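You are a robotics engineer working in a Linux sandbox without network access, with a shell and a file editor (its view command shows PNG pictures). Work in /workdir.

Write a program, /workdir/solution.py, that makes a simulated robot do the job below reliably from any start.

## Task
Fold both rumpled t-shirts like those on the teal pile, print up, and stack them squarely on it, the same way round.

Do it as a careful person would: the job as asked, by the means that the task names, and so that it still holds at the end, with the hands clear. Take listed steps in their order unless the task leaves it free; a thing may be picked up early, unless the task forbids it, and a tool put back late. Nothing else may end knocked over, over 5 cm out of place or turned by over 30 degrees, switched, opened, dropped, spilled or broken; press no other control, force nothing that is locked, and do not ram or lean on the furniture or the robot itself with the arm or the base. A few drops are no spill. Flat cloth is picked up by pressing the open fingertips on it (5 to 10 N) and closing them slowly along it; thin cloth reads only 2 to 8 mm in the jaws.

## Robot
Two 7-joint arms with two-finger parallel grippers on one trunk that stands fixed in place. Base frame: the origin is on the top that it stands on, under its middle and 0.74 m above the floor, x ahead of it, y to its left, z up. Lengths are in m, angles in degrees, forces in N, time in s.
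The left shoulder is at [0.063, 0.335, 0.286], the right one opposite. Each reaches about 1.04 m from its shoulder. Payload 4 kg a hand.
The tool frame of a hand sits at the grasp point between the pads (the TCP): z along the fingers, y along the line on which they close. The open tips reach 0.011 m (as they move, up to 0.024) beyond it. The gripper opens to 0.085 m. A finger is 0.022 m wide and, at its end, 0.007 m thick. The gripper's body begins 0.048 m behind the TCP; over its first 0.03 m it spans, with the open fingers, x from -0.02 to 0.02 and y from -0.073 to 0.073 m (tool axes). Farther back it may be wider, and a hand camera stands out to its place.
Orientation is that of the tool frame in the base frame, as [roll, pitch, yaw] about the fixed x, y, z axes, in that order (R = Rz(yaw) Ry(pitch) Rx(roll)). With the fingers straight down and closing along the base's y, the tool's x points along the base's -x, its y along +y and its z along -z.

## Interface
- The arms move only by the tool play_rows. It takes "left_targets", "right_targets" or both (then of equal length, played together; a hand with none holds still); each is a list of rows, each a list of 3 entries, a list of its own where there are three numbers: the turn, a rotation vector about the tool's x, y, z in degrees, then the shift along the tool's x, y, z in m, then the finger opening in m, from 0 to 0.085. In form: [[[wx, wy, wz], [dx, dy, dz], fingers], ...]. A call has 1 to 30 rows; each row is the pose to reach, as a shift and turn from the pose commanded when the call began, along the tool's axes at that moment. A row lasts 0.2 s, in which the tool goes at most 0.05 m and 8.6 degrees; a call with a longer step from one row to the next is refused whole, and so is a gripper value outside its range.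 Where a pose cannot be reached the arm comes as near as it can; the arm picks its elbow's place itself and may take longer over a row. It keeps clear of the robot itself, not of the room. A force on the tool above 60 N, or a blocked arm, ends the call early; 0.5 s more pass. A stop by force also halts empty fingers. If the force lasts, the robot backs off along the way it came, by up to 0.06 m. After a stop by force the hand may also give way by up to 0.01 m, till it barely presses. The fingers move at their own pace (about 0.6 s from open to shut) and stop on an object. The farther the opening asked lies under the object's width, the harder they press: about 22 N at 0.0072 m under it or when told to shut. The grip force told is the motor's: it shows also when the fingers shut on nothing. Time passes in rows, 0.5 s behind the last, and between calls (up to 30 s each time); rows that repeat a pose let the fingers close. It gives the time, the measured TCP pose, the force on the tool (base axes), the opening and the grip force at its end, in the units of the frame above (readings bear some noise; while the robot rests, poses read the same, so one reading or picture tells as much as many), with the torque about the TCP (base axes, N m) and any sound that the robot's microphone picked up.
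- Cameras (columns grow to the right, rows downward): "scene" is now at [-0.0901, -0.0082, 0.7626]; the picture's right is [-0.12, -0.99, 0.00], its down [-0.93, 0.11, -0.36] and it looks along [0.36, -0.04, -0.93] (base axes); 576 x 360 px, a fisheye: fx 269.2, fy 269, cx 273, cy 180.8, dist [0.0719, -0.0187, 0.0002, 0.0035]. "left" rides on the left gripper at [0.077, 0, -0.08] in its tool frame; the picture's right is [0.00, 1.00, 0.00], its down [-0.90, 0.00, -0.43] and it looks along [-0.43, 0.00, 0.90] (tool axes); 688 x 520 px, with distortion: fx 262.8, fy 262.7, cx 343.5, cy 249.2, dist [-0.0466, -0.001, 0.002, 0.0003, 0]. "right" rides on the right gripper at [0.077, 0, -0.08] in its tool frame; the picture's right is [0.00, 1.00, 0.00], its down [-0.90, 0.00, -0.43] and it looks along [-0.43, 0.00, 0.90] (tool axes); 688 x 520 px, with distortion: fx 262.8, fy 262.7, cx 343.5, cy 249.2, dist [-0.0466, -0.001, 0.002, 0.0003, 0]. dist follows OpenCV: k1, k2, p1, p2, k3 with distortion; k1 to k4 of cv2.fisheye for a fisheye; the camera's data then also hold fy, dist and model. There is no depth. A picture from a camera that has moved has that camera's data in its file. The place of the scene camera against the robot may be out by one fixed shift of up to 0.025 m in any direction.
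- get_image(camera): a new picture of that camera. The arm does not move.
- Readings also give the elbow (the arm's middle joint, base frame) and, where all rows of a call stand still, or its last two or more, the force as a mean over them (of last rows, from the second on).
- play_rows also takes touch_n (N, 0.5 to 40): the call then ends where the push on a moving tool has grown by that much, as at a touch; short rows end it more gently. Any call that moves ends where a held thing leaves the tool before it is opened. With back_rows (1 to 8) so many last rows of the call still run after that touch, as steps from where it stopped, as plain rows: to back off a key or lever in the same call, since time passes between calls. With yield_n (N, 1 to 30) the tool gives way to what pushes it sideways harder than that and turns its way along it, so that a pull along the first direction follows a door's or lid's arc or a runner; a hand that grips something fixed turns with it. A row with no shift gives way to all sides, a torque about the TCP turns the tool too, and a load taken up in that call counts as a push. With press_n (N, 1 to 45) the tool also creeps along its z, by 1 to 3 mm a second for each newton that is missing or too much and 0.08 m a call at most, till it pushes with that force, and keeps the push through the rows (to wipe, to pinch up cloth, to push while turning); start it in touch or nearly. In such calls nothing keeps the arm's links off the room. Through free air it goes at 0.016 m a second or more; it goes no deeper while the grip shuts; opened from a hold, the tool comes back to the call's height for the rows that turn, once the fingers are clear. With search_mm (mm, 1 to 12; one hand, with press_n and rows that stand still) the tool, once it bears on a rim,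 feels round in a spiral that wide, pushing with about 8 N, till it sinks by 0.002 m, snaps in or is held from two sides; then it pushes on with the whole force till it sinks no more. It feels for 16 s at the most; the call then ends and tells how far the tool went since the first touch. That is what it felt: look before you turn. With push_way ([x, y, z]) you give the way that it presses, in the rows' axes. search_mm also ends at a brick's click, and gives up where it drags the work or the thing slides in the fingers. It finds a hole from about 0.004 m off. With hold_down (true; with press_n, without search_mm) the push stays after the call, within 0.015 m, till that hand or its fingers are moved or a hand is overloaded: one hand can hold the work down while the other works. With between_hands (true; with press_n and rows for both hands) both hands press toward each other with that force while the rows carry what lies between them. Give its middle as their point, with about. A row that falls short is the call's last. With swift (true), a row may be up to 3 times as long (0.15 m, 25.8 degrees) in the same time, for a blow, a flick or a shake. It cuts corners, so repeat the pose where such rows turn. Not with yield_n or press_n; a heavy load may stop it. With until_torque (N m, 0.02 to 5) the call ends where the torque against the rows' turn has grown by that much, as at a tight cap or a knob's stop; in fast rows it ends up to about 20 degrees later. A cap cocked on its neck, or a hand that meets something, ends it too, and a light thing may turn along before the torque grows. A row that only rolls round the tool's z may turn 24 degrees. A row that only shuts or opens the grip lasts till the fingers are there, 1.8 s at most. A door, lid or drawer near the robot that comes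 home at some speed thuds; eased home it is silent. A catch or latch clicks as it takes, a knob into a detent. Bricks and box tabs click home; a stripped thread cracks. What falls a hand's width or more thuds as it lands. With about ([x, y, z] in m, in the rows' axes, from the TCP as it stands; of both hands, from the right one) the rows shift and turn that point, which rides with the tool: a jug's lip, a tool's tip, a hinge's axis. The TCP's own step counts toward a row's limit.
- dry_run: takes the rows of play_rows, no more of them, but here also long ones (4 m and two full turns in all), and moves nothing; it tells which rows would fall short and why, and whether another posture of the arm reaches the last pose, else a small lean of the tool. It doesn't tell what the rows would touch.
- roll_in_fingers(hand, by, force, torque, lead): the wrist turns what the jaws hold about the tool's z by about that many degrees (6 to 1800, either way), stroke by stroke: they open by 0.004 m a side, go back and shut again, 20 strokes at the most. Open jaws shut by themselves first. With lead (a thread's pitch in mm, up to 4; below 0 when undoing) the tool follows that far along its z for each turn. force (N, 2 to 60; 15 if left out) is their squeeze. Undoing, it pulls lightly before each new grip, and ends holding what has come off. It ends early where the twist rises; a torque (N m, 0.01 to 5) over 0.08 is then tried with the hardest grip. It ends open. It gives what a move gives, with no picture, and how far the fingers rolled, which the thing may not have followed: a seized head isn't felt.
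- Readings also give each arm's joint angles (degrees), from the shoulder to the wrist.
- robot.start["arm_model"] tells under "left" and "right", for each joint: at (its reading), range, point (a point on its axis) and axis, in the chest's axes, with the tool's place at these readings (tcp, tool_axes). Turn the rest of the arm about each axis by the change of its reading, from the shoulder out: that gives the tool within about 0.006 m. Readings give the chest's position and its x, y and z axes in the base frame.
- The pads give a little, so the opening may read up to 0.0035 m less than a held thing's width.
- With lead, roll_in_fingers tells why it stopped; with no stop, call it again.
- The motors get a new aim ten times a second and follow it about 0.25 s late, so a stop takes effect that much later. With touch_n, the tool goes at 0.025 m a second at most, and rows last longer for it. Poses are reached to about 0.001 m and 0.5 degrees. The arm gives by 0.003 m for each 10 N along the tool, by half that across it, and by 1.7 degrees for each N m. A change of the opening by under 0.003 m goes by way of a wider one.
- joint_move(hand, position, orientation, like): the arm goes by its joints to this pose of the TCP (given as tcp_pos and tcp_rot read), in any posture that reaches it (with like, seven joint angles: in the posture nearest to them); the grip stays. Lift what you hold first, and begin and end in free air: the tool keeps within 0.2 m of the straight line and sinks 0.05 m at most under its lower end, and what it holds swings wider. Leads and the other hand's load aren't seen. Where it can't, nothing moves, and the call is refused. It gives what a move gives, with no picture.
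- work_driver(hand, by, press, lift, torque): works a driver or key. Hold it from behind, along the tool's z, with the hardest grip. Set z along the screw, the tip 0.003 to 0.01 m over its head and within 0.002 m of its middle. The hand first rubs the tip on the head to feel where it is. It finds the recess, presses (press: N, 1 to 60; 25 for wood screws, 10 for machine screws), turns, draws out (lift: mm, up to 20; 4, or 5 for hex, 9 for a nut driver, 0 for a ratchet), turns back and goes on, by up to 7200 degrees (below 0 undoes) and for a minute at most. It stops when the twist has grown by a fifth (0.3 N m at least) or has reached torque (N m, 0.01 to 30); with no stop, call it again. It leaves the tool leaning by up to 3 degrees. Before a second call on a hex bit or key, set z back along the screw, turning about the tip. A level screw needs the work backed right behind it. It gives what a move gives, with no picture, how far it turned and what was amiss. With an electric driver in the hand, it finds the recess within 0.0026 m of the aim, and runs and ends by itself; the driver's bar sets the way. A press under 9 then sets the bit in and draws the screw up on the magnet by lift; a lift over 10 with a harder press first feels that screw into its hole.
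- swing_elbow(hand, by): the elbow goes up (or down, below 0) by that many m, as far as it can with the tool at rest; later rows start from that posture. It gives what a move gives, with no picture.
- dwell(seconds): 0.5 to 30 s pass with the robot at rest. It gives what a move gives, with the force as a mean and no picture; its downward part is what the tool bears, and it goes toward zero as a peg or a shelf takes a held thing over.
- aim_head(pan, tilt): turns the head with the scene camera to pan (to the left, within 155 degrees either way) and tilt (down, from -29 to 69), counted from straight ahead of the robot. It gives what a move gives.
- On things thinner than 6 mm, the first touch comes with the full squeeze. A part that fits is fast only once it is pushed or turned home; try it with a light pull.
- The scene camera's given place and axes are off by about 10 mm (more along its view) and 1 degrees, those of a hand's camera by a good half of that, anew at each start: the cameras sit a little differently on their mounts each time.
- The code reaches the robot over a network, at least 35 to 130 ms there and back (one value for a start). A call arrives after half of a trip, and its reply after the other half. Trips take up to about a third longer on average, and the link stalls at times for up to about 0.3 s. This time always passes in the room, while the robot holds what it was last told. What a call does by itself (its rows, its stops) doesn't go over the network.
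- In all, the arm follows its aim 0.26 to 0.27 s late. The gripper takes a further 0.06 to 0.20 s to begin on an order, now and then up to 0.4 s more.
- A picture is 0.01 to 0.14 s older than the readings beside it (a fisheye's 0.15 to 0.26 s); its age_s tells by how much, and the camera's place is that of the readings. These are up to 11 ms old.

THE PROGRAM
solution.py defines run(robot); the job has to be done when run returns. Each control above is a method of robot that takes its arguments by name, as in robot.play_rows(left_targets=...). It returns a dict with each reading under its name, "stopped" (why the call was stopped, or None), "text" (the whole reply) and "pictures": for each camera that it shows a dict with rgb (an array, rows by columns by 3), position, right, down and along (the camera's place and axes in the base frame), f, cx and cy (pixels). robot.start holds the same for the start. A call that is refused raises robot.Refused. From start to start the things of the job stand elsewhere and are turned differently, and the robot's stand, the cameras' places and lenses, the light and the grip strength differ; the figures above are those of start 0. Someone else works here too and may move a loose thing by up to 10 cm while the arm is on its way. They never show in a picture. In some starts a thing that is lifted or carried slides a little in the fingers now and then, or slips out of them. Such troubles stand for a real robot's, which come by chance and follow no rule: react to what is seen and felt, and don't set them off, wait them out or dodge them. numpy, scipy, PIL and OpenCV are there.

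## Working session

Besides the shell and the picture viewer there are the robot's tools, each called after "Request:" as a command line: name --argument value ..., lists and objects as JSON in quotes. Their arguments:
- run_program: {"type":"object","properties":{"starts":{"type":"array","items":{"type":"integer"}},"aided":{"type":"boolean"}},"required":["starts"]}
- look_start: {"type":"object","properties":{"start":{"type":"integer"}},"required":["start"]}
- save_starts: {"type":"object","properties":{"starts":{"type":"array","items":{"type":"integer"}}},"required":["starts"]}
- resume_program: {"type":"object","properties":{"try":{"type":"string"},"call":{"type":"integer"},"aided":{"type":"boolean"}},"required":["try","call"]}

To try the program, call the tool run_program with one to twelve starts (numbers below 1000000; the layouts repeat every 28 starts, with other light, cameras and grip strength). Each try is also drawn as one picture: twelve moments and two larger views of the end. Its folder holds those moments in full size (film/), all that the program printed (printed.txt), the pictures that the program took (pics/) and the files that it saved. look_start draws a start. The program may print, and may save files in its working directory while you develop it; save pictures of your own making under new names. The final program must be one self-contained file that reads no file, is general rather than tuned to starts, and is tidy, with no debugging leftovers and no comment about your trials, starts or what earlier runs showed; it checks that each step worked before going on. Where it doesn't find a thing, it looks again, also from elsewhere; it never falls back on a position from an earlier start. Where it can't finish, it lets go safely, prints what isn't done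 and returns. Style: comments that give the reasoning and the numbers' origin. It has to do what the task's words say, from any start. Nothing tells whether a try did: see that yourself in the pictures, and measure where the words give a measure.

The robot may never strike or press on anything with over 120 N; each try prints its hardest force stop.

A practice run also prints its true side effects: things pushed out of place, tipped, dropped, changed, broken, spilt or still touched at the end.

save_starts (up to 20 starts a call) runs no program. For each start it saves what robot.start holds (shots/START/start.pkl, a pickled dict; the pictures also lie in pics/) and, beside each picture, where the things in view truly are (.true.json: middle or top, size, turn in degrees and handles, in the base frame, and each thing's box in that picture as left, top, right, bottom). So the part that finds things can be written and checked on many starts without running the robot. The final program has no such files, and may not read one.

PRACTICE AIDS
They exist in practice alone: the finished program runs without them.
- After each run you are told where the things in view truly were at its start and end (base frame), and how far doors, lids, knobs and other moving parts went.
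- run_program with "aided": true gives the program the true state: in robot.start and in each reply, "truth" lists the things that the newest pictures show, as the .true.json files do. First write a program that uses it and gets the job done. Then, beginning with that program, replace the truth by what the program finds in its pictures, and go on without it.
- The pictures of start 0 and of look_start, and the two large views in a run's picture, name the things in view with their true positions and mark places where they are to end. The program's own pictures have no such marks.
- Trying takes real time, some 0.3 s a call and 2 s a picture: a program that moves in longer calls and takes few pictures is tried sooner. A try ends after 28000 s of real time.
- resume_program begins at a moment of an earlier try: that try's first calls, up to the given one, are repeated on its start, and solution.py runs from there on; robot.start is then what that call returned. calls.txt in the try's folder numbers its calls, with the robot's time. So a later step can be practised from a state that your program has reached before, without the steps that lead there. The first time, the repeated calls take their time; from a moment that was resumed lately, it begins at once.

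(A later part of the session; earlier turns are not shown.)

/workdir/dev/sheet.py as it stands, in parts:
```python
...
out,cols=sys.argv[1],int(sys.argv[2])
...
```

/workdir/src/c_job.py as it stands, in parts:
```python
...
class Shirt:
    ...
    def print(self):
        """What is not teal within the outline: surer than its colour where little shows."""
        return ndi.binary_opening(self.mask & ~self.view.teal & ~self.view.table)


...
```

```bash
cd /workdir; sed -n 380,745p src/c_job.py
```

```text
        """Move the hands apart until the edge between them is taut."""
        poses = self.arms.pose.copy()
        across = (poses[LEFT, :Z] - poses[RIGHT, :Z]) / span_of(poses)
        wide = altered(poses, xy=poses[:, :Z] + np.outer(SIDES, across) * (limit - span_of(poses)) / 2)
        # A pinch holds about 6 N; the stop comes late enough to add 1 N to this.
        self.arms.play([wide], shift=0.005, touch_n=1.5)
        self.check_hold()
        return span_of(self.arms.pose) - 0.006

    def put_down(self):
        """After a setback, lay what the hands still hold on the work place."""
        arms = self.arms
        held = [hand for hand in self.holding if arms.width(hand) >= EMPTY / 4]
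        if held:
            poses = arms.pose.copy()
            # Across the line between the hands: toward the robot, or away from the pile.
            way = unit(bearing(poses[LEFT, :Z] - poses[RIGHT, :Z]) + 90)
            way *= 0.1 * np.sign(way @ [-1, 0.5])
            over = self.work_centre() + poses[:, :Z] - poses[:, :Z].mean(0)
            high = altered(poses, z=HANG_HEIGHT)
            routes = [[high, altered(high, xy=over - way), altered(high, xy=over - way, z=0.3),
                       altered(poses, xy=over + way, z=0.04)]] if poses[held, Z].max() > 0.15 else []
            for route in routes + [[altered(poses, held, z=np.minimum(poses[held, Z], self.room.pile_top + 0.03))]]:
                with contextlib.suppress(Setback):
                    arms.follow(route)
                    break
        if self.holding:
            with contextlib.suppress(Setback):
                self.let_go()

    # ---- opening a shirt

    def lift_route(self, poses, start):
        """Stations that take a pinched shirt up and hang it over the start point."""
        centre, span = poses[:, :Z].mean(0), max(span_of(poses) - 0.02, 0.17)
        stations = [altered(poses, z=0.08)]
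        if centre[1] < self.room.pile.centre[1] + 0.1:
            # From beyond the pile, pass between it and the head pole.
            lane = (self.room.pile.centre[0] - self.room.pile.length / 2) / 2 + 0.06
            across = np.outer(SIDES, [0, span / 2])
            stations += [altered(poses, xy=[lane, min(centre[1] + 0.1, -0.3)] + across, z=0.3),
                         altered(poses, xy=[lane, -0.25] + across, z=HANG_HEIGHT + 0.02),
                         abreast(poses, np.array([lane + 0.03, start[1]]), HANG_HEIGHT + 0.02, span)]
        else:
            stations.append(abreast(poses, (centre + start) / 2, 0.33, span))
        return stations + [abreast(poses, start, HANG_HEIGHT, span)]

    def collar_choices(self, shirt):
        """Pairs of corners at the collar end, in the hands that turn the print to the robot."""
        centre = middle(shirt.mask)
        parts = blobs(shirt.view.purple & shirt.mask, 0.0002) or blobs(shirt.print, 0.0001)
        # Face down, only the outline tells where the collar is; in doubt it is toward
        # the robot, where every laying puts it.
        headings = [bearing(centre - middle(parts[0]))] if parts else range(0, 360, 45)
        frame, _ = min((fit_shirt(shirt.mask, heading, [HALF_BODY] * 2) for heading in headings),
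                       key=lambda fit: np.abs(fit[1]).mean() * (1 - 0.2 * unit(fit[0].heading)[0]))
        chest = middle(parts[0]) if parts else frame.to_table([-0.11, 0])
        way = bearing(chest - centre)
        # Shoulders and sleeves are within 0.21 of the chest. The wider apart and the
        # nearer to the collar end two corners are, the more surely the rest falls open.
        corners = [corner for corner in hull_corners(shirt.mask) if np.linalg.norm(corner - chest) < 0.21]
        pairs = [pair for pair in itertools.combinations(corners, 2) if np.linalg.norm(pair[0] - pair[1]) > 0.14]
        pairs = sorted(pairs, key=lambda pair: -np.linalg.norm(pair[0] - pair[1]) - 0.6 * np.mean(pair, 0) @ unit(way))[:3]
        if area(shirt.mask) > 0.085:    # three quarters open: the outline shows the shoulders
            pairs.insert(0, frame.to_table([[neck_line(HALF_BODY), side * HALF_BODY] for side in SIDES]))
        to_left = unit(way + (90 if parts else -90))
        for pair in pairs:
            yield from corner_choices(*sorted((inside_corner(shirt.mask, corner) for corner in pair),
                                              key=lambda point: -point @ to_left))
        # Where the arms would have to cross, hanging it by a side makes a quarter turn first.
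        for side in SIDES:
            yield from corner_choices(*sorted(end_corners(shirt.mask, way + 90 * side), key=lambda point: -point[1]))

    def draw_nearer(self, shirt):
        """Drag a shirt that two hands cannot reach 0.1 toward a place where they can."""
        points, pile = MAP[shirt.mask], self.room.pile
        beyond_pile = points[:, 1].mean() < pile.centre[1]
        way = bearing((pile.centre - 0.22 if beyond_pile else self.work_centre()) - points.mean(0))
        point = inside_corner(shirt.mask, points[(points @ unit(way)).argmax()])

        def route(poses, spots):
            return [altered(poses, spots, z=0.02), altered(poses, spots, xy=point + 0.1 * unit(way), z=0.02)]

        choices = [[{hand: Spot(point, way + turn)} for hand in (LEFT, RIGHT) for turn in (0, 90)]]
        self.move_cloth(shirt, choices, route)

    def open_up(self, shirt):
        """Hang the shirt from two corners of its collar end and lay it down hem first.

        It is laid toward the robot, so that the print goes down and the hem lies open
        at the far side.
        """
        work = self.work_centre()
        start = work + [0.16, 0.01]
        self.take(shirt, self.collar_choices(shirt), lambda poses, _: self.lift_route(poses, start))
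        self.carry(self.lift_route(self.arms.pose, start))
        span = self.stretch(0.36)
        # The last 0.07 of the way drag the hem, which rolls out corners tucked under it.
        self.carry([abreast(self.arms.pose, work + [ahead, 0.01], height, span)
                    for ahead, height in ((0.17, 0.38), (0.09, 0.27), (-0.16, 0.045), (-0.19, 0.015))])
        self.let_go()

    def spread(self, shirt, corners):
        """Hang the shirt from the corners of its hem and lay it down collar first."""
        work = self.work_centre()
        start = work - [0.13, 0]
        self.take(shirt, corner_choices(*corners), lambda poses, _: self.lift_route(poses, start))
        self.carry(self.lift_route(self.arms.pose, start))
        span = self.stretch(0.32)
        self.carry([abreast(self.arms.pose, work + [ahead, 0], height, span) for ahead, height in LAYING])
        self.let_go()

    def draw_side(self, shirt, frame, side, hung):
        """Take the shirt by one side and draw it that way, which opens the other side.

        Dragging rolls out a sleeve that is tucked under. What is doubled over on top only
        falls open when the shirt is hung. It goes left of the work place, or back onto it.
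        """
        edges = side_edges(shirt.mask, frame, side)
        if hung:        # from nearer to the shoulder, or the collar end would sag into a pleat
            edges[0] = frame.to_table([-0.115, side * 0.175])
        points = np.array([inside_corner(shirt.mask, edge) for edge in edges])
        goal = Frame(self.work_centre() + ASIDE * (side == 1), 0)
        held = frame.to_local(points)
        hang = side * held[:, 1] + HALF_SPAN
        # The free sleeve lands short and is dragged out; the right arm reaches to y = 0.37.
        short = np.clip(0.37 + side * goal.centre[1] - HALF_SPAN, 0, 0.06)

        def route(poses, spots):
            def station(back, height):
                return altered(poses, spots, xy=goal.to_table(held - np.outer(back, [0, side])), z=height,
                               yaw=poses[list(spots), YAW] - frame.heading)

            if not hung:
                return [altered(poses, spots, z=0.015), station(0, 0.011)]
            return [altered(poses, spots, z=0.06), station(0.55 * hang, 0.8 * hang),
                    station(hang + short, hang + 0.04), station(hang + short - 0.01, hang),
                    station(hang + short / 2 - 0.09, hang - 0.09), station(0.05, 0.035), station(0, 0.011)]

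        turns, gap = ((0, -45, 45), PINCH_GAP) if hung else ((90, 45, -45, 0), EDGE_GAP)
        self.move_cloth(shirt, [either_hand([Spot(point, frame.heading + side * turn, gap) for point in points])
                                for turn in turns], route)

    # ---- folding

    def side_moves(self, shirt, frame, side, sides_in):
        """Where sleeve and hem corner stand out beyond the crease, and where they are to go."""
        # The hem end is made narrower: its flaps then stay down, and it will not show.
        creases = self.room.pile.width / 2 + np.array([0.002, -0.012])
        outward, moves = frame.heading + 90 * side, []
        # The bend of the fold takes up cloth: 0.012 of the body, 0.02 with the sleeve.
        for edge, crease, bend in zip(side_edges(shirt.mask, frame, side), creases, (0.02, 0.012)):
            spot = Spot(edge + (0.002 - EDGE_GAP / 2) * unit(outward), outward, EDGE_GAP)
            along, across = frame.to_local(spot.point)
            # What ends at the fingertips is the cloth that was under the inner finger.
            held = side * across - EDGE_GAP / 2
            if held > crease or side not in sides_in:
                crease = min(crease, held - 0.02)       # a narrower flap would spring back
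                moves.append((spot, frame.to_table([along, side * (2 * crease + bend - held)])))
        return moves

    def fold_side(self, shirt, moves):
        """Turn the pinched edge in over the crease."""
        spots, targets = zip(*moves)
        self.move_cloth(shirt, [either_hand(spots)],
                        lambda poses, hands: fold_route(poses, hands, np.array(targets), 0.014, ARCH))

    def fold_half(self, shirt, frame, half_width):
        """Turn the collar end over onto the hem, which brings the print on top."""
        # The hands are turned with the slope of the shoulders, the more so where the left
        # arm has to lean away from its base.
        choices = [[{hand: edge_spot(shirt.mask, frame.to_table([-0.14, side * (half_width - inset)]),
                                     frame.heading + 180 - side * turn, gap=WIDE_GAP, roll=THICK_ROLL)
                     for hand, side, turn in zip((LEFT, RIGHT), SIDES, turns)}]
                   for inset in (0.022, 0.035) for turns in ((15, 15), (0, 0), (-15, 15), (30, 30))]

        def route(poses, spots):
            local = frame.to_local(np.array([spot.point for spot in spots.values()]))
            # Each hand goes to its mirror image, less what the held ridge takes up.
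            targets = frame.to_table(local * [-1, 1] - [0.02, 0])
            # The gripper's linkage stands out 0.066 toward the wall.
            targets[:, X] -= max(targets[:, X].max() + 0.066 - self.room.far_edge, 0)
            turns = [wrap(frame.heading + 180 - spot.outward) for spot in spots.values()]
            return fold_route(poses, spots, targets, 0.018, RAMP, turns)

        self.move_cloth(shirt, choices, route)

    def move_packet(self, shirt, packet, goal, top):
        """Hang the folded shirt from its crease and lay it down at a height, collar first.

        Held there it cannot come undone, and hanging smooths the collar end.
        """
        choices = [[{hand: edge_spot(shirt.mask, packet.to_table([0, side * (packet.width / 2 - inset)]),
                                     packet.heading + 180, within=0.003, roll=THICK_ROLL)
                     for hand, side in enumerate(SIDES)}] for inset in (0.022, 0.035, 0.015)]

        def route(poses, spots):
            held = packet.to_local(np.array([spot.point for spot in spots.values()]))
            hang = packet.length / 2 - held[:, 0].mean() - PINCH_PULL
            clear = top + hang + 0.04

            def station(frame, back, height):
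                return altered(poses, xy=frame.to_table(held + [back, 0]), z=height, roll=0,
                               yaw=poses[:, YAW] + wrap(frame.heading - packet.heading))

            stations = [station(packet, 0.03, 0.08), station(packet, 0.6 * hang, 0.85 * hang),
                        station(packet, 0.7 * hang, clear), station(goal, hang + PINCH_PULL, clear)]
            # The hands sink more slowly than they move back at first, so that the collar
            # end trails and does not buckle.
            return stations + [station(goal, hang * (1 - part) + PINCH_PULL,
                                       top + 0.012 + (hang - 0.015) * (1 - part**1.5))
                               for part in np.linspace(0, 1, 9)]

        self.move_cloth(shirt, choices, route)

    def unfold(self, shirt, packet):
        """Undo the last fold by the hem, which shows beyond the collar once it has hung."""
        choices = [[{hand: edge_spot(shirt.mask, packet.to_table([0, side * across]), packet.heading,
                                     within=-0.012, gap=EDGE_GAP)
                     for hand, side in enumerate(SIDES)}] for across in (0.06, 0.07)]

        def route(poses, _):
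            # The hands stop 0.015 earlier than for a flat shirt: turned so, they need more room.
            held = self.work_centre() - [0.015, 0] + poses[:, :Z] - poses[:, :Z].mean(0)
            return [altered(poses, z=0.05)] + [altered(poses, xy=held + [ahead, 0], z=height)
                                               for ahead, height in [(0.05, 0.3), (-0.13, HANG_HEIGHT), *LAYING]]

        self.move_cloth(shirt, choices, route)

    # ---- one shirt from rumpled to stacked

    def as_packet(self, shirt):
        """The shirt's frame if it lies folded with the print up, else None."""
        pile = self.room.pile
        packet, depths = fit_frame(shirt.mask, Frame(middle(shirt.mask), 0, pile.length, pile.width),
                                   rectangle, sized=True)
        in_size = abs(packet.length - pile.length) < 0.04 and abs(packet.width - pile.width) < 0.05
        return packet if in_size and np.abs(depths).mean() < 0.008 and area(shirt.print) > BEAR_AREA / 2 else None

    def is_tidy(self, shirt, packet):
        """Whether the whole print shows, with nothing sticking out 0.025 to its sides."""
        beside = packet.to_local(MAP[shirt.mask])[:, 1] - packet.to_local(middle(shirt.print))[1]
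        return area(shirt.print) > BEAR_AREA and np.percentile(np.abs(beside), 99.5) < self.room.pile.width / 2 + 0.025

    def finish(self, shirt, packet, progress):
        """Stack a folded shirt if it is tidy; else smooth it, and next fold it anew."""
        room = self.room
        if self.is_tidy(shirt, packet) or self.mendings == 3:
            self.track_pile()
            self.move_packet(shirt, packet, room.pile, room.pile_top)
            room.pile_top += PACKET_THICKNESS
            return Progress("stacked")
        self.mendings += 1
        if self.mendings % 2:
            self.move_packet(shirt, packet, Frame(self.work_centre() + [0.04, 0], 0), 0)
        else:
            self.unfold(shirt, packet)
        return progress

    def fold_on(self, shirt, progress):
        """The next step for a shirt that lies face down; None if it does not lie right."""
        crease = self.room.pile.width / 2
        halves = [[HALF_BODY, crease] if side in progress.sides_in else [HALF_BODY] for side in SIDES]
        headings = [0] if progress.sides_in else [0, 180]
        frame, depths = min((fit_shirt(shirt.mask, heading, pair)
                             for heading in headings for pair in itertools.product(*halves)),
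                            key=lambda fit: np.abs(fit[1]).mean())
        hem, left, right, neck = depths
        if area(shirt.print) > 0.0003 or abs(frame.heading) > 90 or max(np.abs(hem).mean(), np.abs(neck).mean()) > 0.015:
            return None
        # An open side that falls 0.015 short is doubled over; a folded one may be 0.025 in.
        doubled = [side for side, edge in zip(SIDES, (left, right))
                   if edge.mean() < (-0.025 if side in progress.sides_in else -0.015)]
        if not progress.sides_in and progress.drawings < 6:
            astray = frame.centre - self.work_centre()
            tucked = progress.drawings < 3 and min(sleeve_share(shirt.mask, frame, side) for side in SIDES) < TUCKED
            # A hem corner that is tucked under by 0.025 would flip out of the fold.
            closed = doubled + [side for side in SIDES if progress.drawings < 4 and
                                side * frame.to_local(side_edges(shirt.mask, frame, side))[1, 1] < HALF_BODY - 0.025]
            if closed or tucked or np.linalg.norm(astray) > 0.04 or abs(frame.heading) > 10:
                side = -closed[0] if closed else -1 if astray[1] > 0.03 else 1
                self.draw_side(shirt, frame, side, hung=bool(closed))
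                return Progress("drawn", progress.drawings + 1)
        if doubled:
            return None
        for side in (-1, 1):
            moves = self.side_moves(shirt, frame, side, progress.sides_in)
            if moves:
                self.fold_side(shirt, moves)
                return Progress("flat", sides_in=progress.sides_in | {side})
        # Fold along the strip's own middle line, from the hem end to the shoulders.
        off_middle = (left - right) / 2
        at_hem, at_shoulders = off_middle[:4].mean(), off_middle[-4:].mean()
        strip = Frame(frame.to_table([0, (at_hem + at_shoulders) / 2]),
                      frame.heading + np.degrees((at_hem - at_shoulders) / 0.22))
        self.fold_half(shirt, strip, crease + (left + right)[-4:].mean() / 2)
        return replace(progress, stage="folded")

    def next_step(self, shirt, progress):
        """Do what the shirt's look calls for; returns the progress that should result."""
        if progress.stage in ("flat", "drawn", "folded"):
            packet = self.as_packet(shirt)
            if packet:
                return self.finish(shirt, packet, progress)
            after = self.fold_on(shirt, progress)
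            if after:
                return after
        if progress.stage in ("open", "drawn"):
            corners = end_corners(shirt.mask, 0)
            ahead, across = corners[0] - corners[1]
            if across > max(0.12, abs(ahead)):      # half of a hem at the least, lying across
                self.spread(shirt, corners)
                return Progress("flat", progress.drawings)
        try:
            self.open_up(shirt)
        except OutOfReach:
            self.draw_nearer(shirt)
            return Progress()
        return Progress("open")

    def do_shirt(self, progress):
        # Looks from here take in the rest of the table that the arms reach.
        elsewhere = np.array([(0.18, -0.55), (0.18, 0.15), (0.45, -0.6), (0.2, -0.2)])
        for _ in range(MOST_STEPS):
            try:
                shirt = self.look_at_shirt([self.work_centre(), *elsewhere])
                progress, self.setbacks = self.next_step(shirt, progress), 0
            except Setback as setback:
                print(f"Setback: {setback}.")
                self.setbacks += 1
                if self.setbacks % 3 == 0 or (self.holding and progress.stage == "open"):
                    progress = Progress()
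                self.put_down()
            if progress.stage == "stacked":
                self.stacked, self.mendings = self.stacked + 1, 0
                return
        raise Stuck("a shirt would not lie right")

    def check_top(self):
        """See whether the shirt just laid matches the pile, to 0.025 and 10 degrees."""
        pile, top = self.room.pile, self.look_at_pile()
        offset, turn = np.linalg.norm(top.centre - pile.centre), abs(wrap(top.heading - pile.heading))
        if offset > 0.025 or turn > 10:
            self.faults.append(f"shirt {self.stacked} lies {100 * offset:.1f} cm and {turn:.0f} degrees off the pile")
        if max(abs(top.length - pile.length), abs(top.width - pile.width)) > 0.035:
            self.faults.append(f"shirt {self.stacked} is not folded to the pile's size")
        self.top = top


def run(robot):
    job = Job(robot)
    try:
        job.survey()
        for _ in range(2):
            job.do_shirt(Progress())
            job.check_top()
    except (Stuck, Setback, robot.Refused) as reason:
        job.faults.append(f"the work ended with {job.stacked} of 2 shirts on the pile, because {reason}")
        job.put_down()
    for fault in job.faults:
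        print(f"Not done: {fault}.")
```

```bash
cd /workdir; cat dev/foot.py; cat dev/tab.py | head -40; cat dev/q.py; ls runs | tail -20
```

```text
# ===================== development only =====================
import time, pickle, traceback
_T0=time.time()
def _log(*a):
    with open('log.txt','a') as f: print(*a,file=f)

class _Spy:
    def __init__(s,r): s.r=r; s.start=r.start; s.Refused=r.Refused; s.n=0; s.t=0
    def __getattr__(s,name):
        f=getattr(s.r,name)
        def g(**k):
            s.n+=1; r=f(**k); s.t=r.get('t',s.t)
            if name=='get_image': return r
            if name=='dry_run': _log(f' #{s.n} dry',r['text'][:200].replace('\n',' | ')); return r
            o=f" #{s.n} t={r['t']} real={time.time()-_T0:.0f} "+' '.join(f'{a}={v}' for a,v in k.items() if 'targets' not in a)
            for h in HANDS:
                if h+'_targets' in k or name!='play_rows':
                    o+=f" |{h[0]}{len(k.get(h+'_targets',[]))} {np.round(r[h+'_tcp_pos'],3).tolist()} F{r[h+'_wrist_force']} w={r[h+'_gripper_width']*1000:.1f} g={r[h+'_finger_force']:.0f} j{np.round(r[h+'_joint angles']).astype(int).tolist()}".replace(', ',' ')
            for l in r['text'].split('\n'):
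                if not any(l.startswith(k) for k in ('t:','left_','right_','chest','head','left joints','right joints')): o+='\n     !! '+l[:220]
            _log(o); return r
        return g
_S={'n':0,'img':None,'name':None}
def _pt(p): return (int(round((MAP[0,-1,1]-p[1])/CELL)),int(round((MAP[-1,0,0]-p[0])/CELL)))
def _save(view,name):
    _S['n']+=1; _S['img']=np.ascontiguousarray(view.rgb[::-1,::-1,::-1]); _S['name']=f"v{_S['n']:02d}_{name}.png"; cv2.imwrite(_S['name'],_S['img'])
def _scene(job,name):
    _S['n']+=1; cv2.imwrite(f"s{_S['n']:02d}_{name}.jpg",job.robot.get_image(camera='scene')['pictures']['scene']['rgb'][:,:,::-1])
class _Done(Exception): pass
_Job=Job
class Job(_Job):
    steps=0; stage=''
    def view(s,*a,**k): s.lastview=_Job.view(s,*a,**k); return s.lastview
    def survey(s):
        if DEV.get('state'):
            st=DEV['state']; s.mounts=np.array(st[0]); s.room.far_edge,s.room.pile_top=st[1:3]; s.room.pile=Frame(np.array(st[3][:2]),*st[3][2:]); s.top=Frame(np.array(st[4][:2]),*st[4][2:]); s.stacked=st[5]; return
        _Job.survey(s); _log('SURVEY',s.room,np.round(s.mounts,4).tolist())
    def state(s):
        f=lambda p:[round(float(v),4) for v in (*p.centre,p.heading,p.length,p.width)]
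        return [np.round(s.mounts,5).tolist(),round(float(s.room.far_edge),4),round(float(s.room.pile_top),4),f(s.room.pile),f(s.top),s.stacked]
    def look_at_pile(s,*a,**k):
        keep=_S['img'],_S['name']
        try: r=_Job.look_at_pile(s,*a,**k); _log('PILE',np.round([*r.centre,r.heading,r.length,r.width],3).tolist()); return r
        finally: _save(s.lastview,'pile'); _S['img'],_S['name']=keep
    def next_step(s,shirt,progress):
        stage=progress.stage+str(progress.drawings or '')+'s'*len(progress.sides_in); _log('PROGRESS',progress)
        s.stage=stage; _save(shirt.view,stage.replace(' ','')); _log(f"STEP {stage} {_S['name']} call={s.robot.n} t={s.robot.t} area={area(shirt.mask):.3f} print={area(shirt.print):.4f} STATE={s.state()}")
        s.steps+=1
        if s.steps>DEV.get('steps',99) or DEV.get('stop')==(s.stacked,stage): raise _Done()
        return _Job.next_step(s,shirt,progress)
    def pinch(s,down,hands):
        for h in hands:
            d=unit(down[h,YAW]+90)*down[h,GAP]/2; e=unit(down[h,YAW])*0.011
            for k in (1,-1): cv2.line(_S['img'],_pt(down[h,:2]+k*d+e),_pt(down[h,:2]+k*d-e),(0,0,255) if h else (0,255,255),1)
        cv2.imwrite(_S['name'],_S['img']); _Job.pinch(s,down,hands)
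        _log('PINCH',s.stage,np.round(down[hands][:,[0,1,3,4,5]],3).tolist(),'w',[round(1000*s.arms.width(h),1) for h in hands])
    def stretch(s,*a):
        r=_Job.stretch(s,*a); _log('SPAN',round(r,3))
        return r
    def let_go(s,*a,**k):
        if DEV.get('scene') and s.stage in ('folded',): _scene(s,'letgo')
        return _Job.let_go(s,*a,**k)
    def do_shirt(s,*a,**k):
        st=DEV.pop('stage',None)
        if s.stacked>=DEV.get('shirts',2): raise _Done()
        return _Job.do_shirt(s,eval(st)) if st else _Job.do_shirt(s,*a,**k)
_fit=fit_frame
def fit_frame(mask,guess,outline,sized=False):
    f,d=_fit(mask,guess,outline,sized); _log('FIT',np.round([*f.centre,f.heading,f.length,f.width],3).tolist(),'mean',np.round(1000*d.reshape(4,-1).mean(1)).astype(int).tolist(),'abs',np.round(1000*abs(d).reshape(4,-1).mean(1)).astype(int).tolist()); return f,d
_ss=sleeve_share
def sleeve_share(m,f,side):
    r=_ss(m,f,side); _log('SLEEVE',side,round(r,2)); return r
_run=run
def run(robot):
    global print
    import builtins
    real=builtins.print
    def print(*a,**k):
        if 'file' in k: return real(*a,**k)
        _log('PRINT',*a); real(*a)
    setup(robot)
    try: _run(_Spy(robot))
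    except _Done: pass
    except Exception: _log(traceback.format_exc()); raise
TAB={0: ([0.5435, -0.0008, 0.3209, 0.5506, -0.4736, 0.2619], [(0.0, 0.218, 0.154), (0.0, 0.155, -0.59)]), 1: ([0.3754, 0.0214, 0.2733, 0.5479, -0.4991, 0.2627], [(-4.3, 0.234, 0.151), (1.4, 0.213, -0.562)]), 2: ([0.5421, 0.0373, 0.3207, 0.4895, -0.5345, 0.3283], [(18.6, 0.246, 0.122), (7.3, 0.145, -0.534)]), 3: ([0.5425, 0.0319, 0.3125, 0.4742, -0.5234, 0.3434], [(6.1, 0.197, 0.192), (21.5, 0.186, -0.525)]), 4: ([0.5431, 0.0188, 0.3211, 0.4403, -0.4458, 0.3153], [(8.4, 0.214, 0.194), (23.9, 0.212, -0.519)]), 5: ([0.4473, 0.1069, 0.2817, 0.5037, -0.2788, 0.2775], [(14.3, 0.172, 0.197), (20.9, 0.147, -0.52)]), 6: ([0.5421, -0.0381, 0.2854, 0.4091, -0.358, 0.2749], [(19.4, 0.245, 0.189), (18.4, 0.243, -0.555)]), 7: ([0.3687, 0.0751, 0.3388, 0.5608, -0.4026, 0.244], [(10.0, 0.232, 0.163), (1.2, 0.197, -0.535)]), 8: ([0.5416, 0.0427, 0.2932, 0.5286, -0.4767, 0.2764], [(-1.0, 0.248, 0.141), (24.5, 0.207, -0.59)]), 9: ([0.3739, -0.0436, 0.2813, 0.4009, -0.4822, 0.3236], [(14.7, 0.143, 0.201), (-6.1, 0.124, -0.584)]), 10: ([0.5417, -0.0431, 0.3471, 0.4112, -0.4021, 0.3119], [(24.1, 0.181, 0.19), (23.0, 0.216, -0.547)]), 11: ([0.5431, -0.014, 0.2902, 0.4715, -0.4436, 0.2779], [(6.4, 0.244, 0.131), (25.4, 0.188, -0.581)]), 12: ([0.5425, 0.0302, 0.3012, 0.4231, -0.4628, 0.3342], [(7.3, 0.26, 0.193), (26.3, 0.241, -0.545)]), 13: ([0.5427, 0.0226, 0.2893, 0.4682, -0.5291, 0.2441], [(9.3, 0.227, 0.201), (18.1, 0.201, -0.51)]), 14: ([0.3752, 0.0288, 0.2778, 0.5092, -0.5112, 0.2522], [(12.4, 0.229, 0.203), (19.0, 0.158, -0.559)]), 15: ([0.5426, -0.0356, 0.2996, 0.5189, -0.4553, 0.2703], [(38.5, 0.208, 0.198), (17.1, 0.198, -0.513)]), 16: ([0.5404, 0.0568, 0.3139, 0.4533, -0.5162, 0.2679], [(-4.8, 0.202, 0.123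), (8.5, 0.148, -0.538)]), 17: ([0.543, 0.0213, 0.3368, 0.5326, -0.472, 0.2696], [(38.7, 0.244, 0.206), (-3.4, 0.249, -0.577)]), 18: ([0.5428, -0.0149, 0.3305, 0.4094, -0.4751, 0.2761], [(19.3, 0.247, 0.168), (1.1, 0.163, -0.587)]), 19: ([0.4578, 0.0436, 0.2649, 0.4068, -0.477, 0.3337], [(35.3, 0.193, 0.213), (12.8, 0.156, -0.511)]), 20: ([0.3759, -0.0152, 0.2584, 0.4188, -0.4524, 0.3292], [(18.4, 0.242, 0.206), (4.1, 0.217, -0.566)]), 21: ([0.4579, 0.0407, 0.2616, 0.4185, -0.3471, 0.2966], [(16.0, 0.243, 0.21), (23.5, 0.161, -0.544)]), 22: ([0.3762, -0.0064, 0.2519, 0.448, -0.5108, 0.316], [(23.3, 0.228, 0.166), (-1.2, 0.241, -0.592)]), 23: ([0.3764, 0.0061, 0.2761, 0.4299, -0.4163, 0.2861], [(15.6, 0.213, 0.174), (-7.9, 0.219, -0.564)]), 24: ([0.5408, 0.0532, 0.3114, 0.4202, -0.4654, 0.2753], [(28.8, 0.187, 0.213), (10.4, 0.184, -0.611)]), 25: ([0.376, 0.013, 0.2642, 0.3997, -0.3681, 0.3267], [(11.0, 0.252, 0.209), (25.9, 0.179, -0.592)]), 26: ([0.4404, 0.1322, 0.2787, 0.5016, -0.3076, 0.2481], [(31.0, 0.228, 0.173), (6.0, 0.146, -0.528)]), 27: ([0.3761, 0.0104, 0.2487, 0.3912, -0.4524, 0.3262], [(18.7, 0.204, 0.193), (10.2, 0.224, -0.562)])}
def which(robot):
    v=np.array(robot.start['left_tcp_pos']+robot.start['right_tcp_pos'])
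    return min(TAB,key=lambda i:np.abs(v-TAB[i][0]).max())
def tf(i,k,p):
    th,x,y=TAB[i][1][k]; _,x0,y0=TAB[0][1][k]; t=np.radians(th)
    R=np.array([[np.cos(t),-np.sin(t)],[np.sin(t),np.cos(t)]])
    return R@(np.array(p)-[x0,y0])+[x,y]
import glob,os,sys,re
fs=[]
for d in sys.argv[1:]:
    vs=sorted(glob.glob(f'{d}/v*.png'))
    print(d[5:],' '.join(l.split()[1] for l in open(d+'/log.txt') if l.startswith('STEP')))
    P=[l.strip()[5:] for l in open(d+'/log.txt') if l.startswith('PILE')]; print('     ',P[0],P[2] if len(P)>2 else '',P[-1])
    for i,f in enumerate(vs):
        if 'folded' in f and i+2<len(vs) and 'pile' in vs[i+1]: fs+=[vs[i-3],vs[i-1],f,vs[i+2]]
os.system('W=158 H=170 python3 dev/sheet.py /tmp/a.png 8 '+' '.join(fs))
018_start10
019_start10
020_start10
021_start10
022_start10
023_start10
024_start21
024_start23
024_start25
024_start27
024_start33
024_start37
025_start30
025_start34
025_start40
025_start42
025_start43
025_start45
025_start52
025_start54
```

```bash
cd /workdir; ls runs/025_start52 | head -80; cat runs/025_start52/printed.txt; python3 dev/q.py runs/025_start*; cat dev/sheet.py
```

```text
calls.txt
film
film.png
log.txt
pics
printed.txt
solution.py
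v01_pile.png
v02_rumpled.png
v03_open.png
v04_flat.png
v05_open.png
v06_flat.png
v07_open.png
v08_flat.png
v09_drawn1.png
v10_drawn2.png
v11_drawn3.png
v12_drawn4.png
v13_flats.png
v14_flatss.png
v15_foldedss.png
v16_pile.png
v17_pile.png
v18_rumpled.png
v19_open.png
v20_flat.png
v21_drawn1.png
v22_drawn2.png
v23_flats.png
v24_flatss.png
v25_foldedss.png
v26_pile.png
v27_pile.png
025_start30 rumpled open flat drawn1 drawn2 flats flatss foldedss rumpled open flat drawn1 drawn2 drawn3 drawn4 flats flatss foldedss
      [0.44, -0.195, 0.982, 0.184, 0.167] [0.436, -0.191, -0.497, 0.182, 0.194] [0.44, -0.195, -0.519, 0.18, 0.189]
025_start34 rumpled open flat drawn1 drawn2 drawn3 drawn4 flats flatss foldedss rumpled open flat drawn1 drawn2 flats flatss foldedss
      [0.442, -0.198, 0.238, 0.186, 0.168] [0.446, -0.201, 0.93, 0.179, 0.18] [0.445, -0.197, 6.072, 0.178, 0.187]
025_start40 rumpled open flat drawn1 drawn2 flats flatss foldedss rumpled open flat drawn1 drawn2 drawn3 flats flatss foldedss
      [0.441, -0.199, -0.18, 0.186, 0.169] [0.446, -0.199, 2.596, 0.182, 0.194] [0.448, -0.198, 3.913, 0.177, 0.184]
025_start42 rumpled open flat drawn1 drawn2 flats flatss foldedss rumpled open flat drawn1 drawn2 flats flatss foldedss
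      [0.441, -0.196, -0.454, 0.186, 0.167] [0.442, -0.195, -2.584, 0.177, 0.19] [0.445, -0.195, 0.604, 0.177, 0.193]
025_start43 rumpled open flat open flat drawn1 drawn2 drawn3 drawn4 flats flatss foldedss rumpled open flat drawn1 drawn2 drawn3 drawn4 flats flatss foldedss
      [0.44, -0.197, 0.308, 0.183, 0.166] [0.447, -0.196, -1.107, 0.183, 0.17] [0.441, -0.2, -0.083, 0.183, 0.184]
025_start45 rumpled open flat drawn1 drawn2 flats flatss foldedss rumpled open flat drawn1 drawn2 drawn3 drawn4 flats flatss foldedss
      [0.442, -0.198, 0.852, 0.184, 0.166] [0.452, -0.2, 5.055, 0.188, 0.179] [0.452, -0.197, -1.254, 0.178, 0.191]
025_start52 rumpled open flat open flat open flat drawn1 drawn2 drawn3 drawn4 flats flatss foldedss rumpled open flat drawn1 drawn2 flats flatss foldedss
      [0.441, -0.197, 0.284, 0.186, 0.169] [0.445, -0.202, 0.72, 0.176, 0.183] [0.443, -0.199, 1.334, 0.178, 0.203]
025_start54 rumpled open flat open flat open flat drawn1 drawn2 flats flatss foldedss rumpled open flat drawn1 drawn2 drawn3 drawn4 flats flatss foldedss
      [0.442, -0.15, 0.025, 0.185, 0.168] [0.451, -0.149, -2.358, 0.189, 0.182] [0.451, -0.15, 1.569, 0.176, 0.192]
import sys,glob,cv2,numpy as np,os
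# usage: sheet.py out cols item...  item = run dir (all its v pictures from the 'first'-th on, one row) or a glob
out,cols=sys.argv[1],int(sys.argv[2])
W,H=int(os.environ.get('W',280)),int(os.environ.get('H',300)); skip=int(os.environ.get('SKIP',1))
def tile(f):
    c=np.zeros((H,W,3),'u1')
    if f is None: return c
    im=cv2.imread(f); b=os.path.basename(f)
    if b.startswith('v') and not os.environ.get('FULL'):
        hsv=cv2.cvtColor(im,cv2.COLOR_BGR2HSV); m=((hsv[...,0]>70)&(hsv[...,0]<100)&(hsv[...,1]>90)).astype('u1')
        n,l,st,ce=cv2.connectedComponentsWithStats(m); want=(360,130) if 'pile' in b else (210,200)
        ok=[k for k in range(1,n) if st[k,4]>2500] or [0]
        k=min(ok,key=lambda k:np.hypot(*(ce[k]-want))); x,y,w,h,_=st[k]; r=80 if 'pile' in b or ('folded' in b and max(w,h)<140) else 125
        cx,cy=x+w//2,y+h//2; rh=int(r*H/W); im=np.pad(im,((200,200),(200,200),(0,0)))[cy+200-rh:cy+200+rh,cx+200-r:cx+200+r]
    s=min(W/im.shape[1],H/im.shape[0]); im=cv2.resize(im,None,fx=s,fy=s,interpolation=cv2.INTER_CUBIC)[:H,:W]
    c[:im.shape[0],:im.shape[1]]=im
    cv2.putText(c,f.split('/')[-2].split('start')[1]+' '+b[:-4],(3,14),0,0.5,(255,255,255),1); return c
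fs=[]
for p in sys.argv[3:]:
    if os.path.isdir(p):
        g=sorted(glob.glob(p+'/v*.png'))[skip:]
        g=[f for i,f in enumerate(g) if not('pile' in f and i and 'folded' in g[i-1] and i+1<len(g) and not os.environ.get('ALL'))]
        fs+=g+[None]*(-len(g)%cols)
    else: fs+=sorted(glob.glob(p))
fs+=[None]*(-len(fs)%cols); ims=[tile(f) for f in fs]
cv2.imwrite(out,np.vstack([np.hstack(ims[i:i+cols]) for i in range(0,len(ims),cols)]))
```

View /workdir/runs/025_start52/film.png

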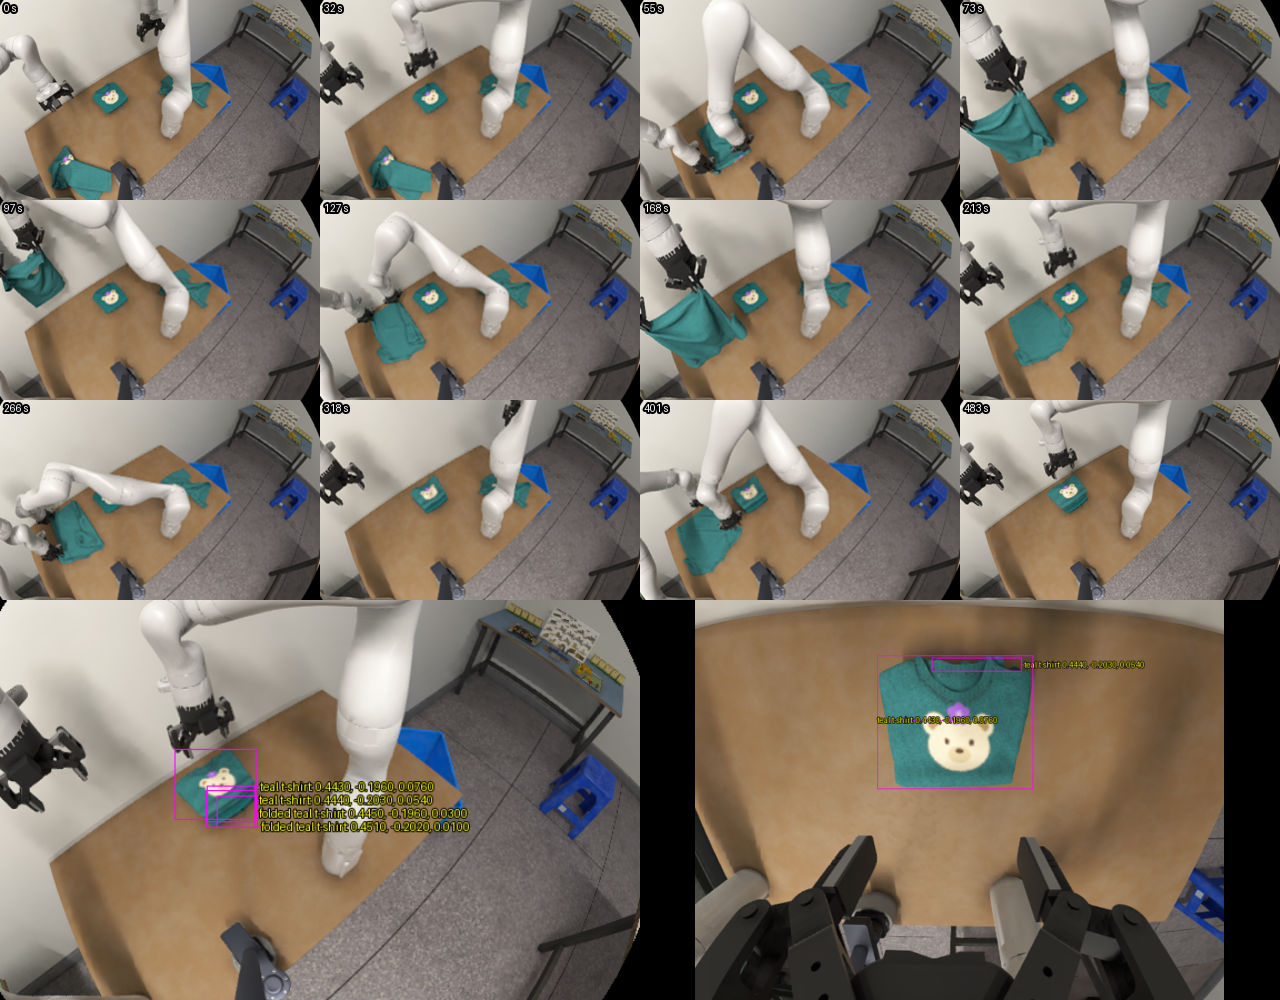

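View /tmp/a.png

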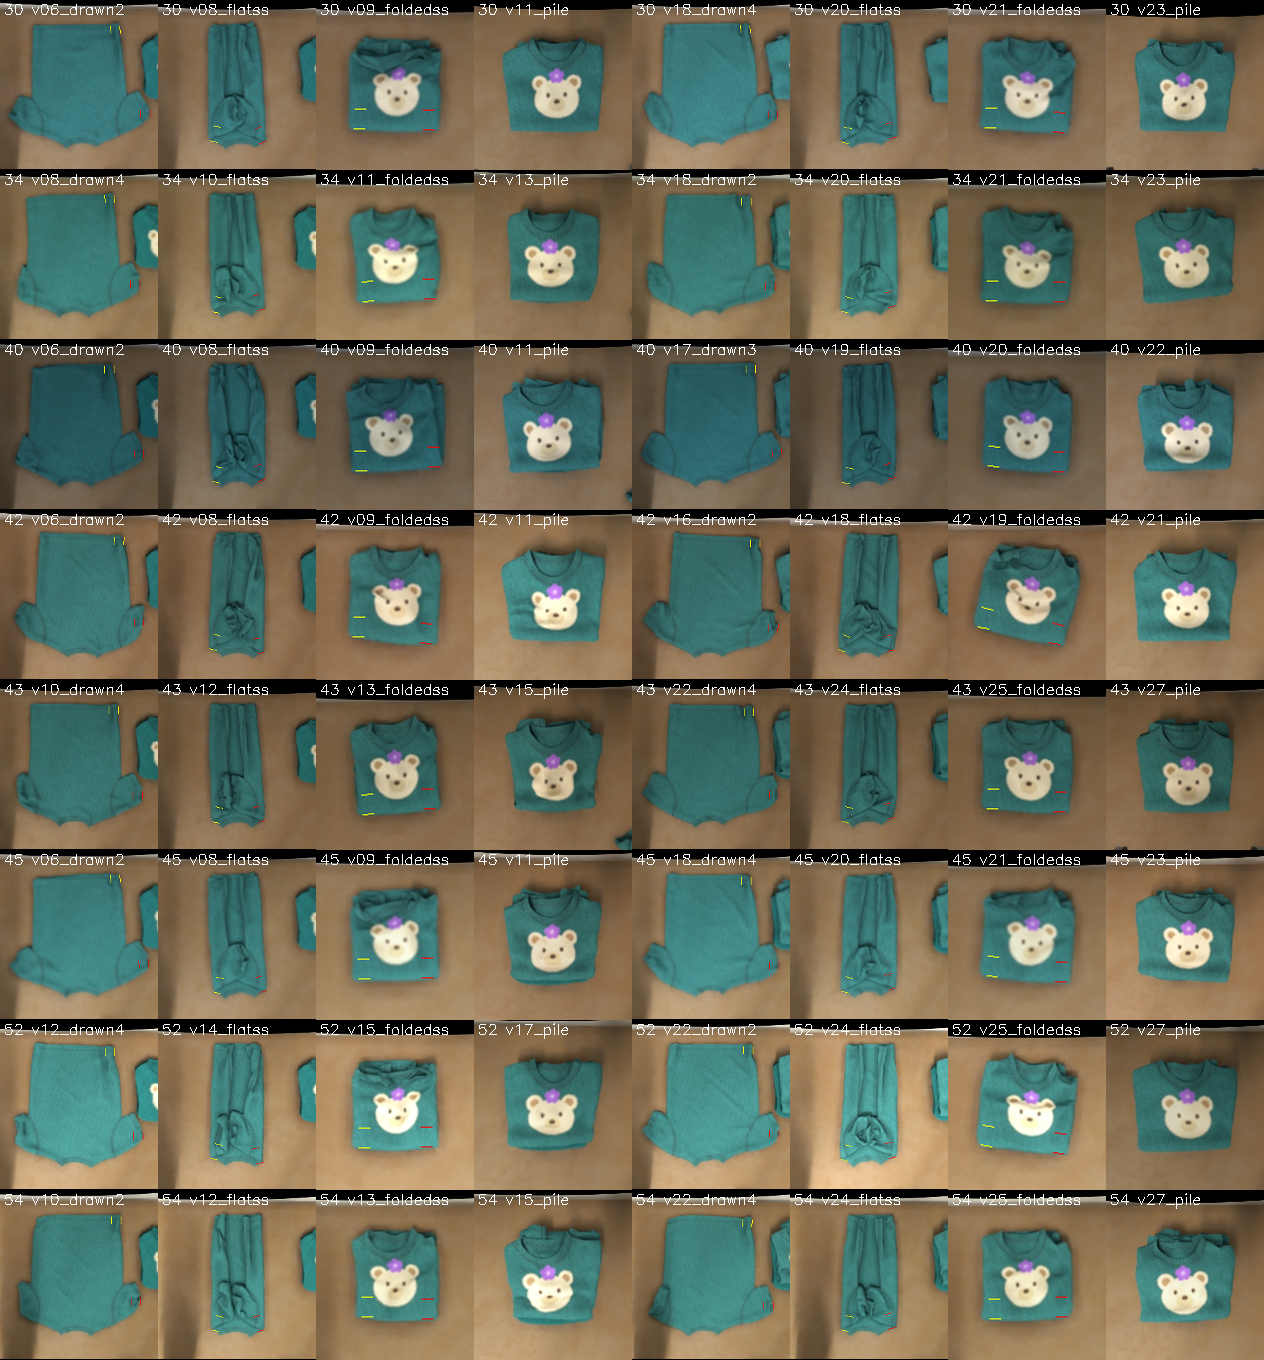

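```bash
cd /workdir; cat > dev/ext.py <<'E'
import sys,glob,cv2,numpy as np
from scipy import ndimage as ndi
# widths along the packet from the pile map pictures (2 mm cells, x up)
for d in sys.argv[1:]:
    vs=sorted(glob.glob(d+'/v*.png')); out=[]
    for i,f in enumerate(vs):
        if 'pile' not in f or (i and 'folded' in vs[i-1]): continue
        im=cv2.imread(f); hsv=cv2.cvtColor(im,cv2.COLOR_BGR2HSV)
        m=ndi.binary_fill_holes(ndi.binary_opening((hsv[...,0]>65)&(hsv[...,0]<105)&(hsv[...,1]>60)&(hsv[...,2]>25)))
        l,n=ndi.label(m); 
        c=[k for k in range(1,n+1) if (l==k).sum()>4000]
        k=min(c,key=lambda k:np.hypot(*(np.array(ndi.center_of_mass(l==k))-(138,352))))
        m=l==k; P=np.argwhere(m).astype('f4'); (cx,cy),(a,b),ang=cv2.minAreaRect(P)
        if 45<ang%180<135: a,b=b,a
        r=np.where(m.any(1))[0]; w=m.sum(1)[r[0]:r[-1]+1]*2
        out.append(f"{2*a+2:.0f}x{2*b+2:.0f} A={m.sum()*4/100:.0f} w={[int(w[int(q*len(w))]) for q in (0.25,0.5,0.85)]}")
    print(d[5:],' | '.join(out))
E
python3 dev/ext.py runs/025_start* runs/024_start2[37]; W=316 H=340 python3 dev/sheet.py /tmp/a.png 4 runs/025_start52/v01_pile.png runs/025_start52/v17_pile.png runs/025_start52/v27_pile.png runs/025_start52/v24*.png runs/025_start42/v01_pile.png runs/025_start42/v11_pile.png runs/025_start42/v21_pile.png runs/025_start42/v18*.png
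```

```text
025_start30 194x174 A=300 w=[174, 168, 162] | 192x204 A=345 w=[204, 194, 180] | 186x203 A=330 w=[200, 190, 176]
025_start34 192x176 A=304 w=[174, 170, 164] | 190x186 A=316 w=[186, 180, 170] | 191x201 A=329 w=[200, 188, 180]
025_start40 196x178 A=308 w=[176, 172, 164] | 192x204 A=345 w=[200, 198, 184] | 185x194 A=319 w=[194, 186, 176]
025_start42 192x176 A=301 w=[174, 170, 162] | 188x210 A=336 w=[208, 194, 182] | 189x208 A=339 w=[206, 196, 186]
025_start43 192x174 A=295 w=[174, 166, 160] | 190x194 A=308 w=[192, 174, 160] | 190x196 A=326 w=[194, 188, 172]
025_start45 190x174 A=298 w=[174, 168, 162] | 199x197 A=328 w=[196, 182, 168] | 192x200 A=329 w=[198, 190, 184]
025_start52 194x176 A=305 w=[176, 168, 164] | 186x198 A=320 w=[196, 186, 172] | 185x212 A=348 w=[210, 202, 186]
025_start54 194x176 A=302 w=[174, 168, 164] | 202x196 A=332 w=[196, 186, 160] | 190x202 A=329 w=[196, 198, 180]
024_start23 192x176 A=299 w=[174, 166, 162] | 189x195 A=312 w=[194, 180, 168] | 186x186 A=309 w=[182, 178, 172]
024_start27 196x178 A=313 w=[178, 170, 166] | 205x194 A=337 w=[194, 186, 182] | 193x207 A=345 w=[206, 194, 178]
```

View /tmp/a.png

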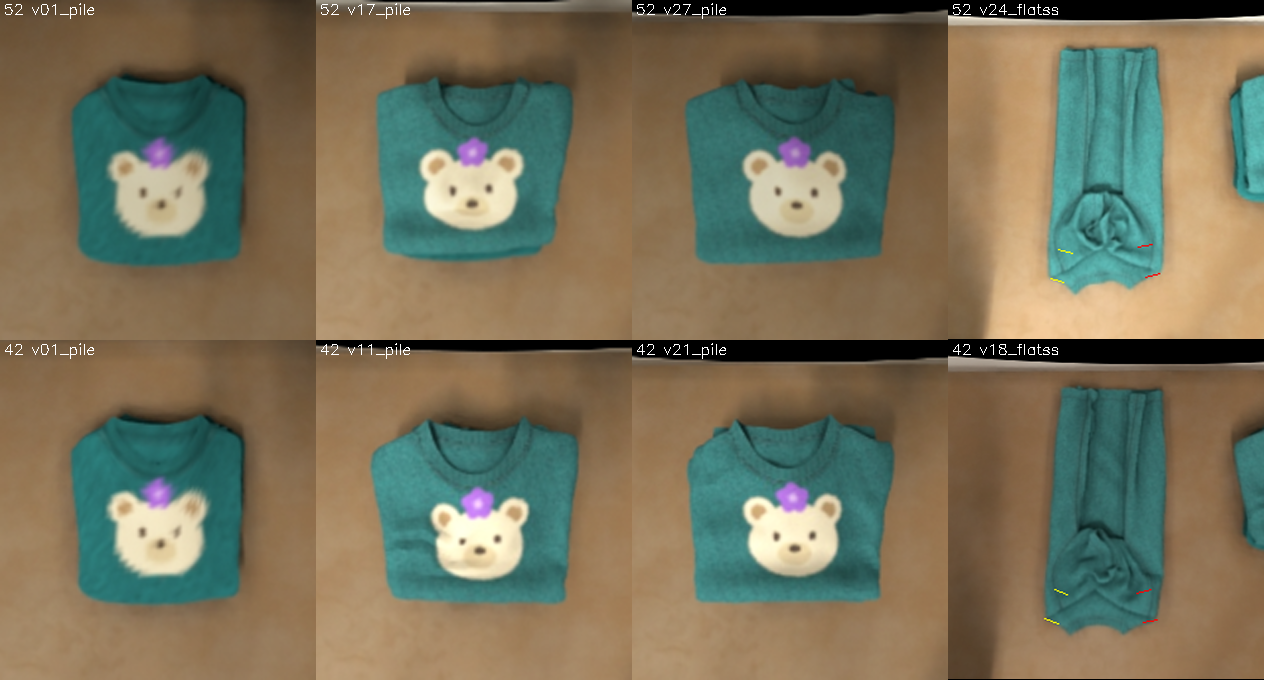

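```bash
cd /workdir; W=210 H=225 python3 dev/sheet.py /tmp/a.png 7 runs/025_start52/v0[2-8]*.png runs/025_start54/v0[2-8]*.png runs/025_start43/v0[2-8]*.png; for d in runs/025_start*; do grep -A5 "STEP flatss" $d/log.txt | grep FIT | sort -t'[' -k4 | awk '{print}' | python3 -c "
import sys,re
L=[l for l in sys.stdin]
for l in L:
    a=eval(l.split('abs')[1])
    if sum(a)<30: print(l.strip())
"; done
```

```text
FIT [0.397, 0.075, 1.07, 0.0, 0.0] mean [-1, 2, 2, -2] abs [1, 2, 5, 2]
FIT [0.398, 0.085, 1.684, 0.381, 0.172] mean [0, 0, 0, -1] abs [1, 3, 2, 3]
FIT [0.394, 0.083, 3.165, 0.0, 0.0] mean [0, 4, 0, 0] abs [1, 5, 2, 1]
FIT [0.391, 0.067, 0.989, 0.0, 0.0] mean [-1, -1, -8, -2] abs [1, 1, 9, 2]
FIT [0.397, 0.077, 0.009, 0.0, 0.0] mean [-2, 2, 2, -7] abs [2, 3, 3, 7]
FIT [0.399, 0.083, 0.855, 0.372, 0.167] mean [0, 1, 0, -1] abs [1, 4, 2, 2]
FIT [0.392, 0.083, 0.329, 0.0, 0.0] mean [-2, -1, -2, -5] abs [2, 1, 3, 6]
FIT [0.386, 0.069, 1.604, 0.0, 0.0] mean [-3, 1, 1, -3] abs [3, 2, 4, 3]
FIT [0.204, 0.071, -1.051, 0.0, 0.126] mean [1, 1, 0, 0] abs [4, 4, 0, 0]
FIT [0.408, 0.096, -3.593, 0.0, 0.0] mean [-1, 2, 8, -2] abs [1, 2, 8, 3]
FIT [0.403, 0.083, -1.593, 0.383, 0.17] mean [0, 1, 0, -2] abs [1, 3, 2, 3]
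FIT [0.399, 0.083, -0.681, 0.0, 0.0] mean [1, 1, -1, 1] abs [1, 3, 3, 2]
FIT [0.413, 0.092, -3.089, 0.376, 0.178] mean [0, 1, 0, -1] abs [1, 4, 2, 2]
FIT [0.399, 0.074, 1.875, 0.0, 0.0] mean [-1, -1, -3, -1] abs [1, 1, 5, 1]
FIT [0.394, 0.08, -1.447, 0.0, 0.0] mean [-2, 1, 2, -5] abs [2, 2, 3, 5]
FIT [0.404, 0.076, 2.738, 0.378, 0.162] mean [0, 2, 0, -1] abs [2, 4, 2, 2]
FIT [0.392, 0.073, 3.122, 0.0, 0.0] mean [-1, 1, 0, -1] abs [1, 2, 1, 1]
FIT [0.397, 0.073, 3.479, 0.38, 0.168] mean [0, 0, 0, 0] abs [1, 3, 1, 1]
FIT [0.407, 0.081, -0.396, 0.371, 0.17] mean [0, 1, -1, -1] abs [2, 4, 2, 2]
FIT [0.402, 0.081, -1.012, 0.0, 0.0] mean [-3, 1, 0, -4] abs [4, 3, 4, 4]
FIT [0.399, 0.078, 0.006, 0.0, 0.0] mean [-1, -3, -2, -3] abs [1, 3, 2, 4]
FIT [0.402, 0.079, -0.449, 0.372, 0.17] mean [0, 0, 1, -1] abs [1, 4, 4, 2]
FIT [0.396, 0.08, -2.027, 0.0, 0.0] mean [-2, 1, 0, -5] abs [2, 2, 4, 5]
FIT [0.401, 0.135, 0.747, 0.372, 0.164] mean [0, 1, 0, 0] abs [1, 3, 2, 1]
FIT [0.403, 0.136, -0.722, 0.368, 0.172] mean [0, 1, -2, 0] abs [1, 4, 3, 2]
FIT [0.395, 0.135, -0.023, 0.0, 0.0] mean [-2, -2, -3, -5] abs [2, 2, 3, 5]
FIT [0.394, 0.137, -1.527, 0.0, 0.0] mean [-2, -1, 1, -9] abs [2, 3, 4, 9]
```

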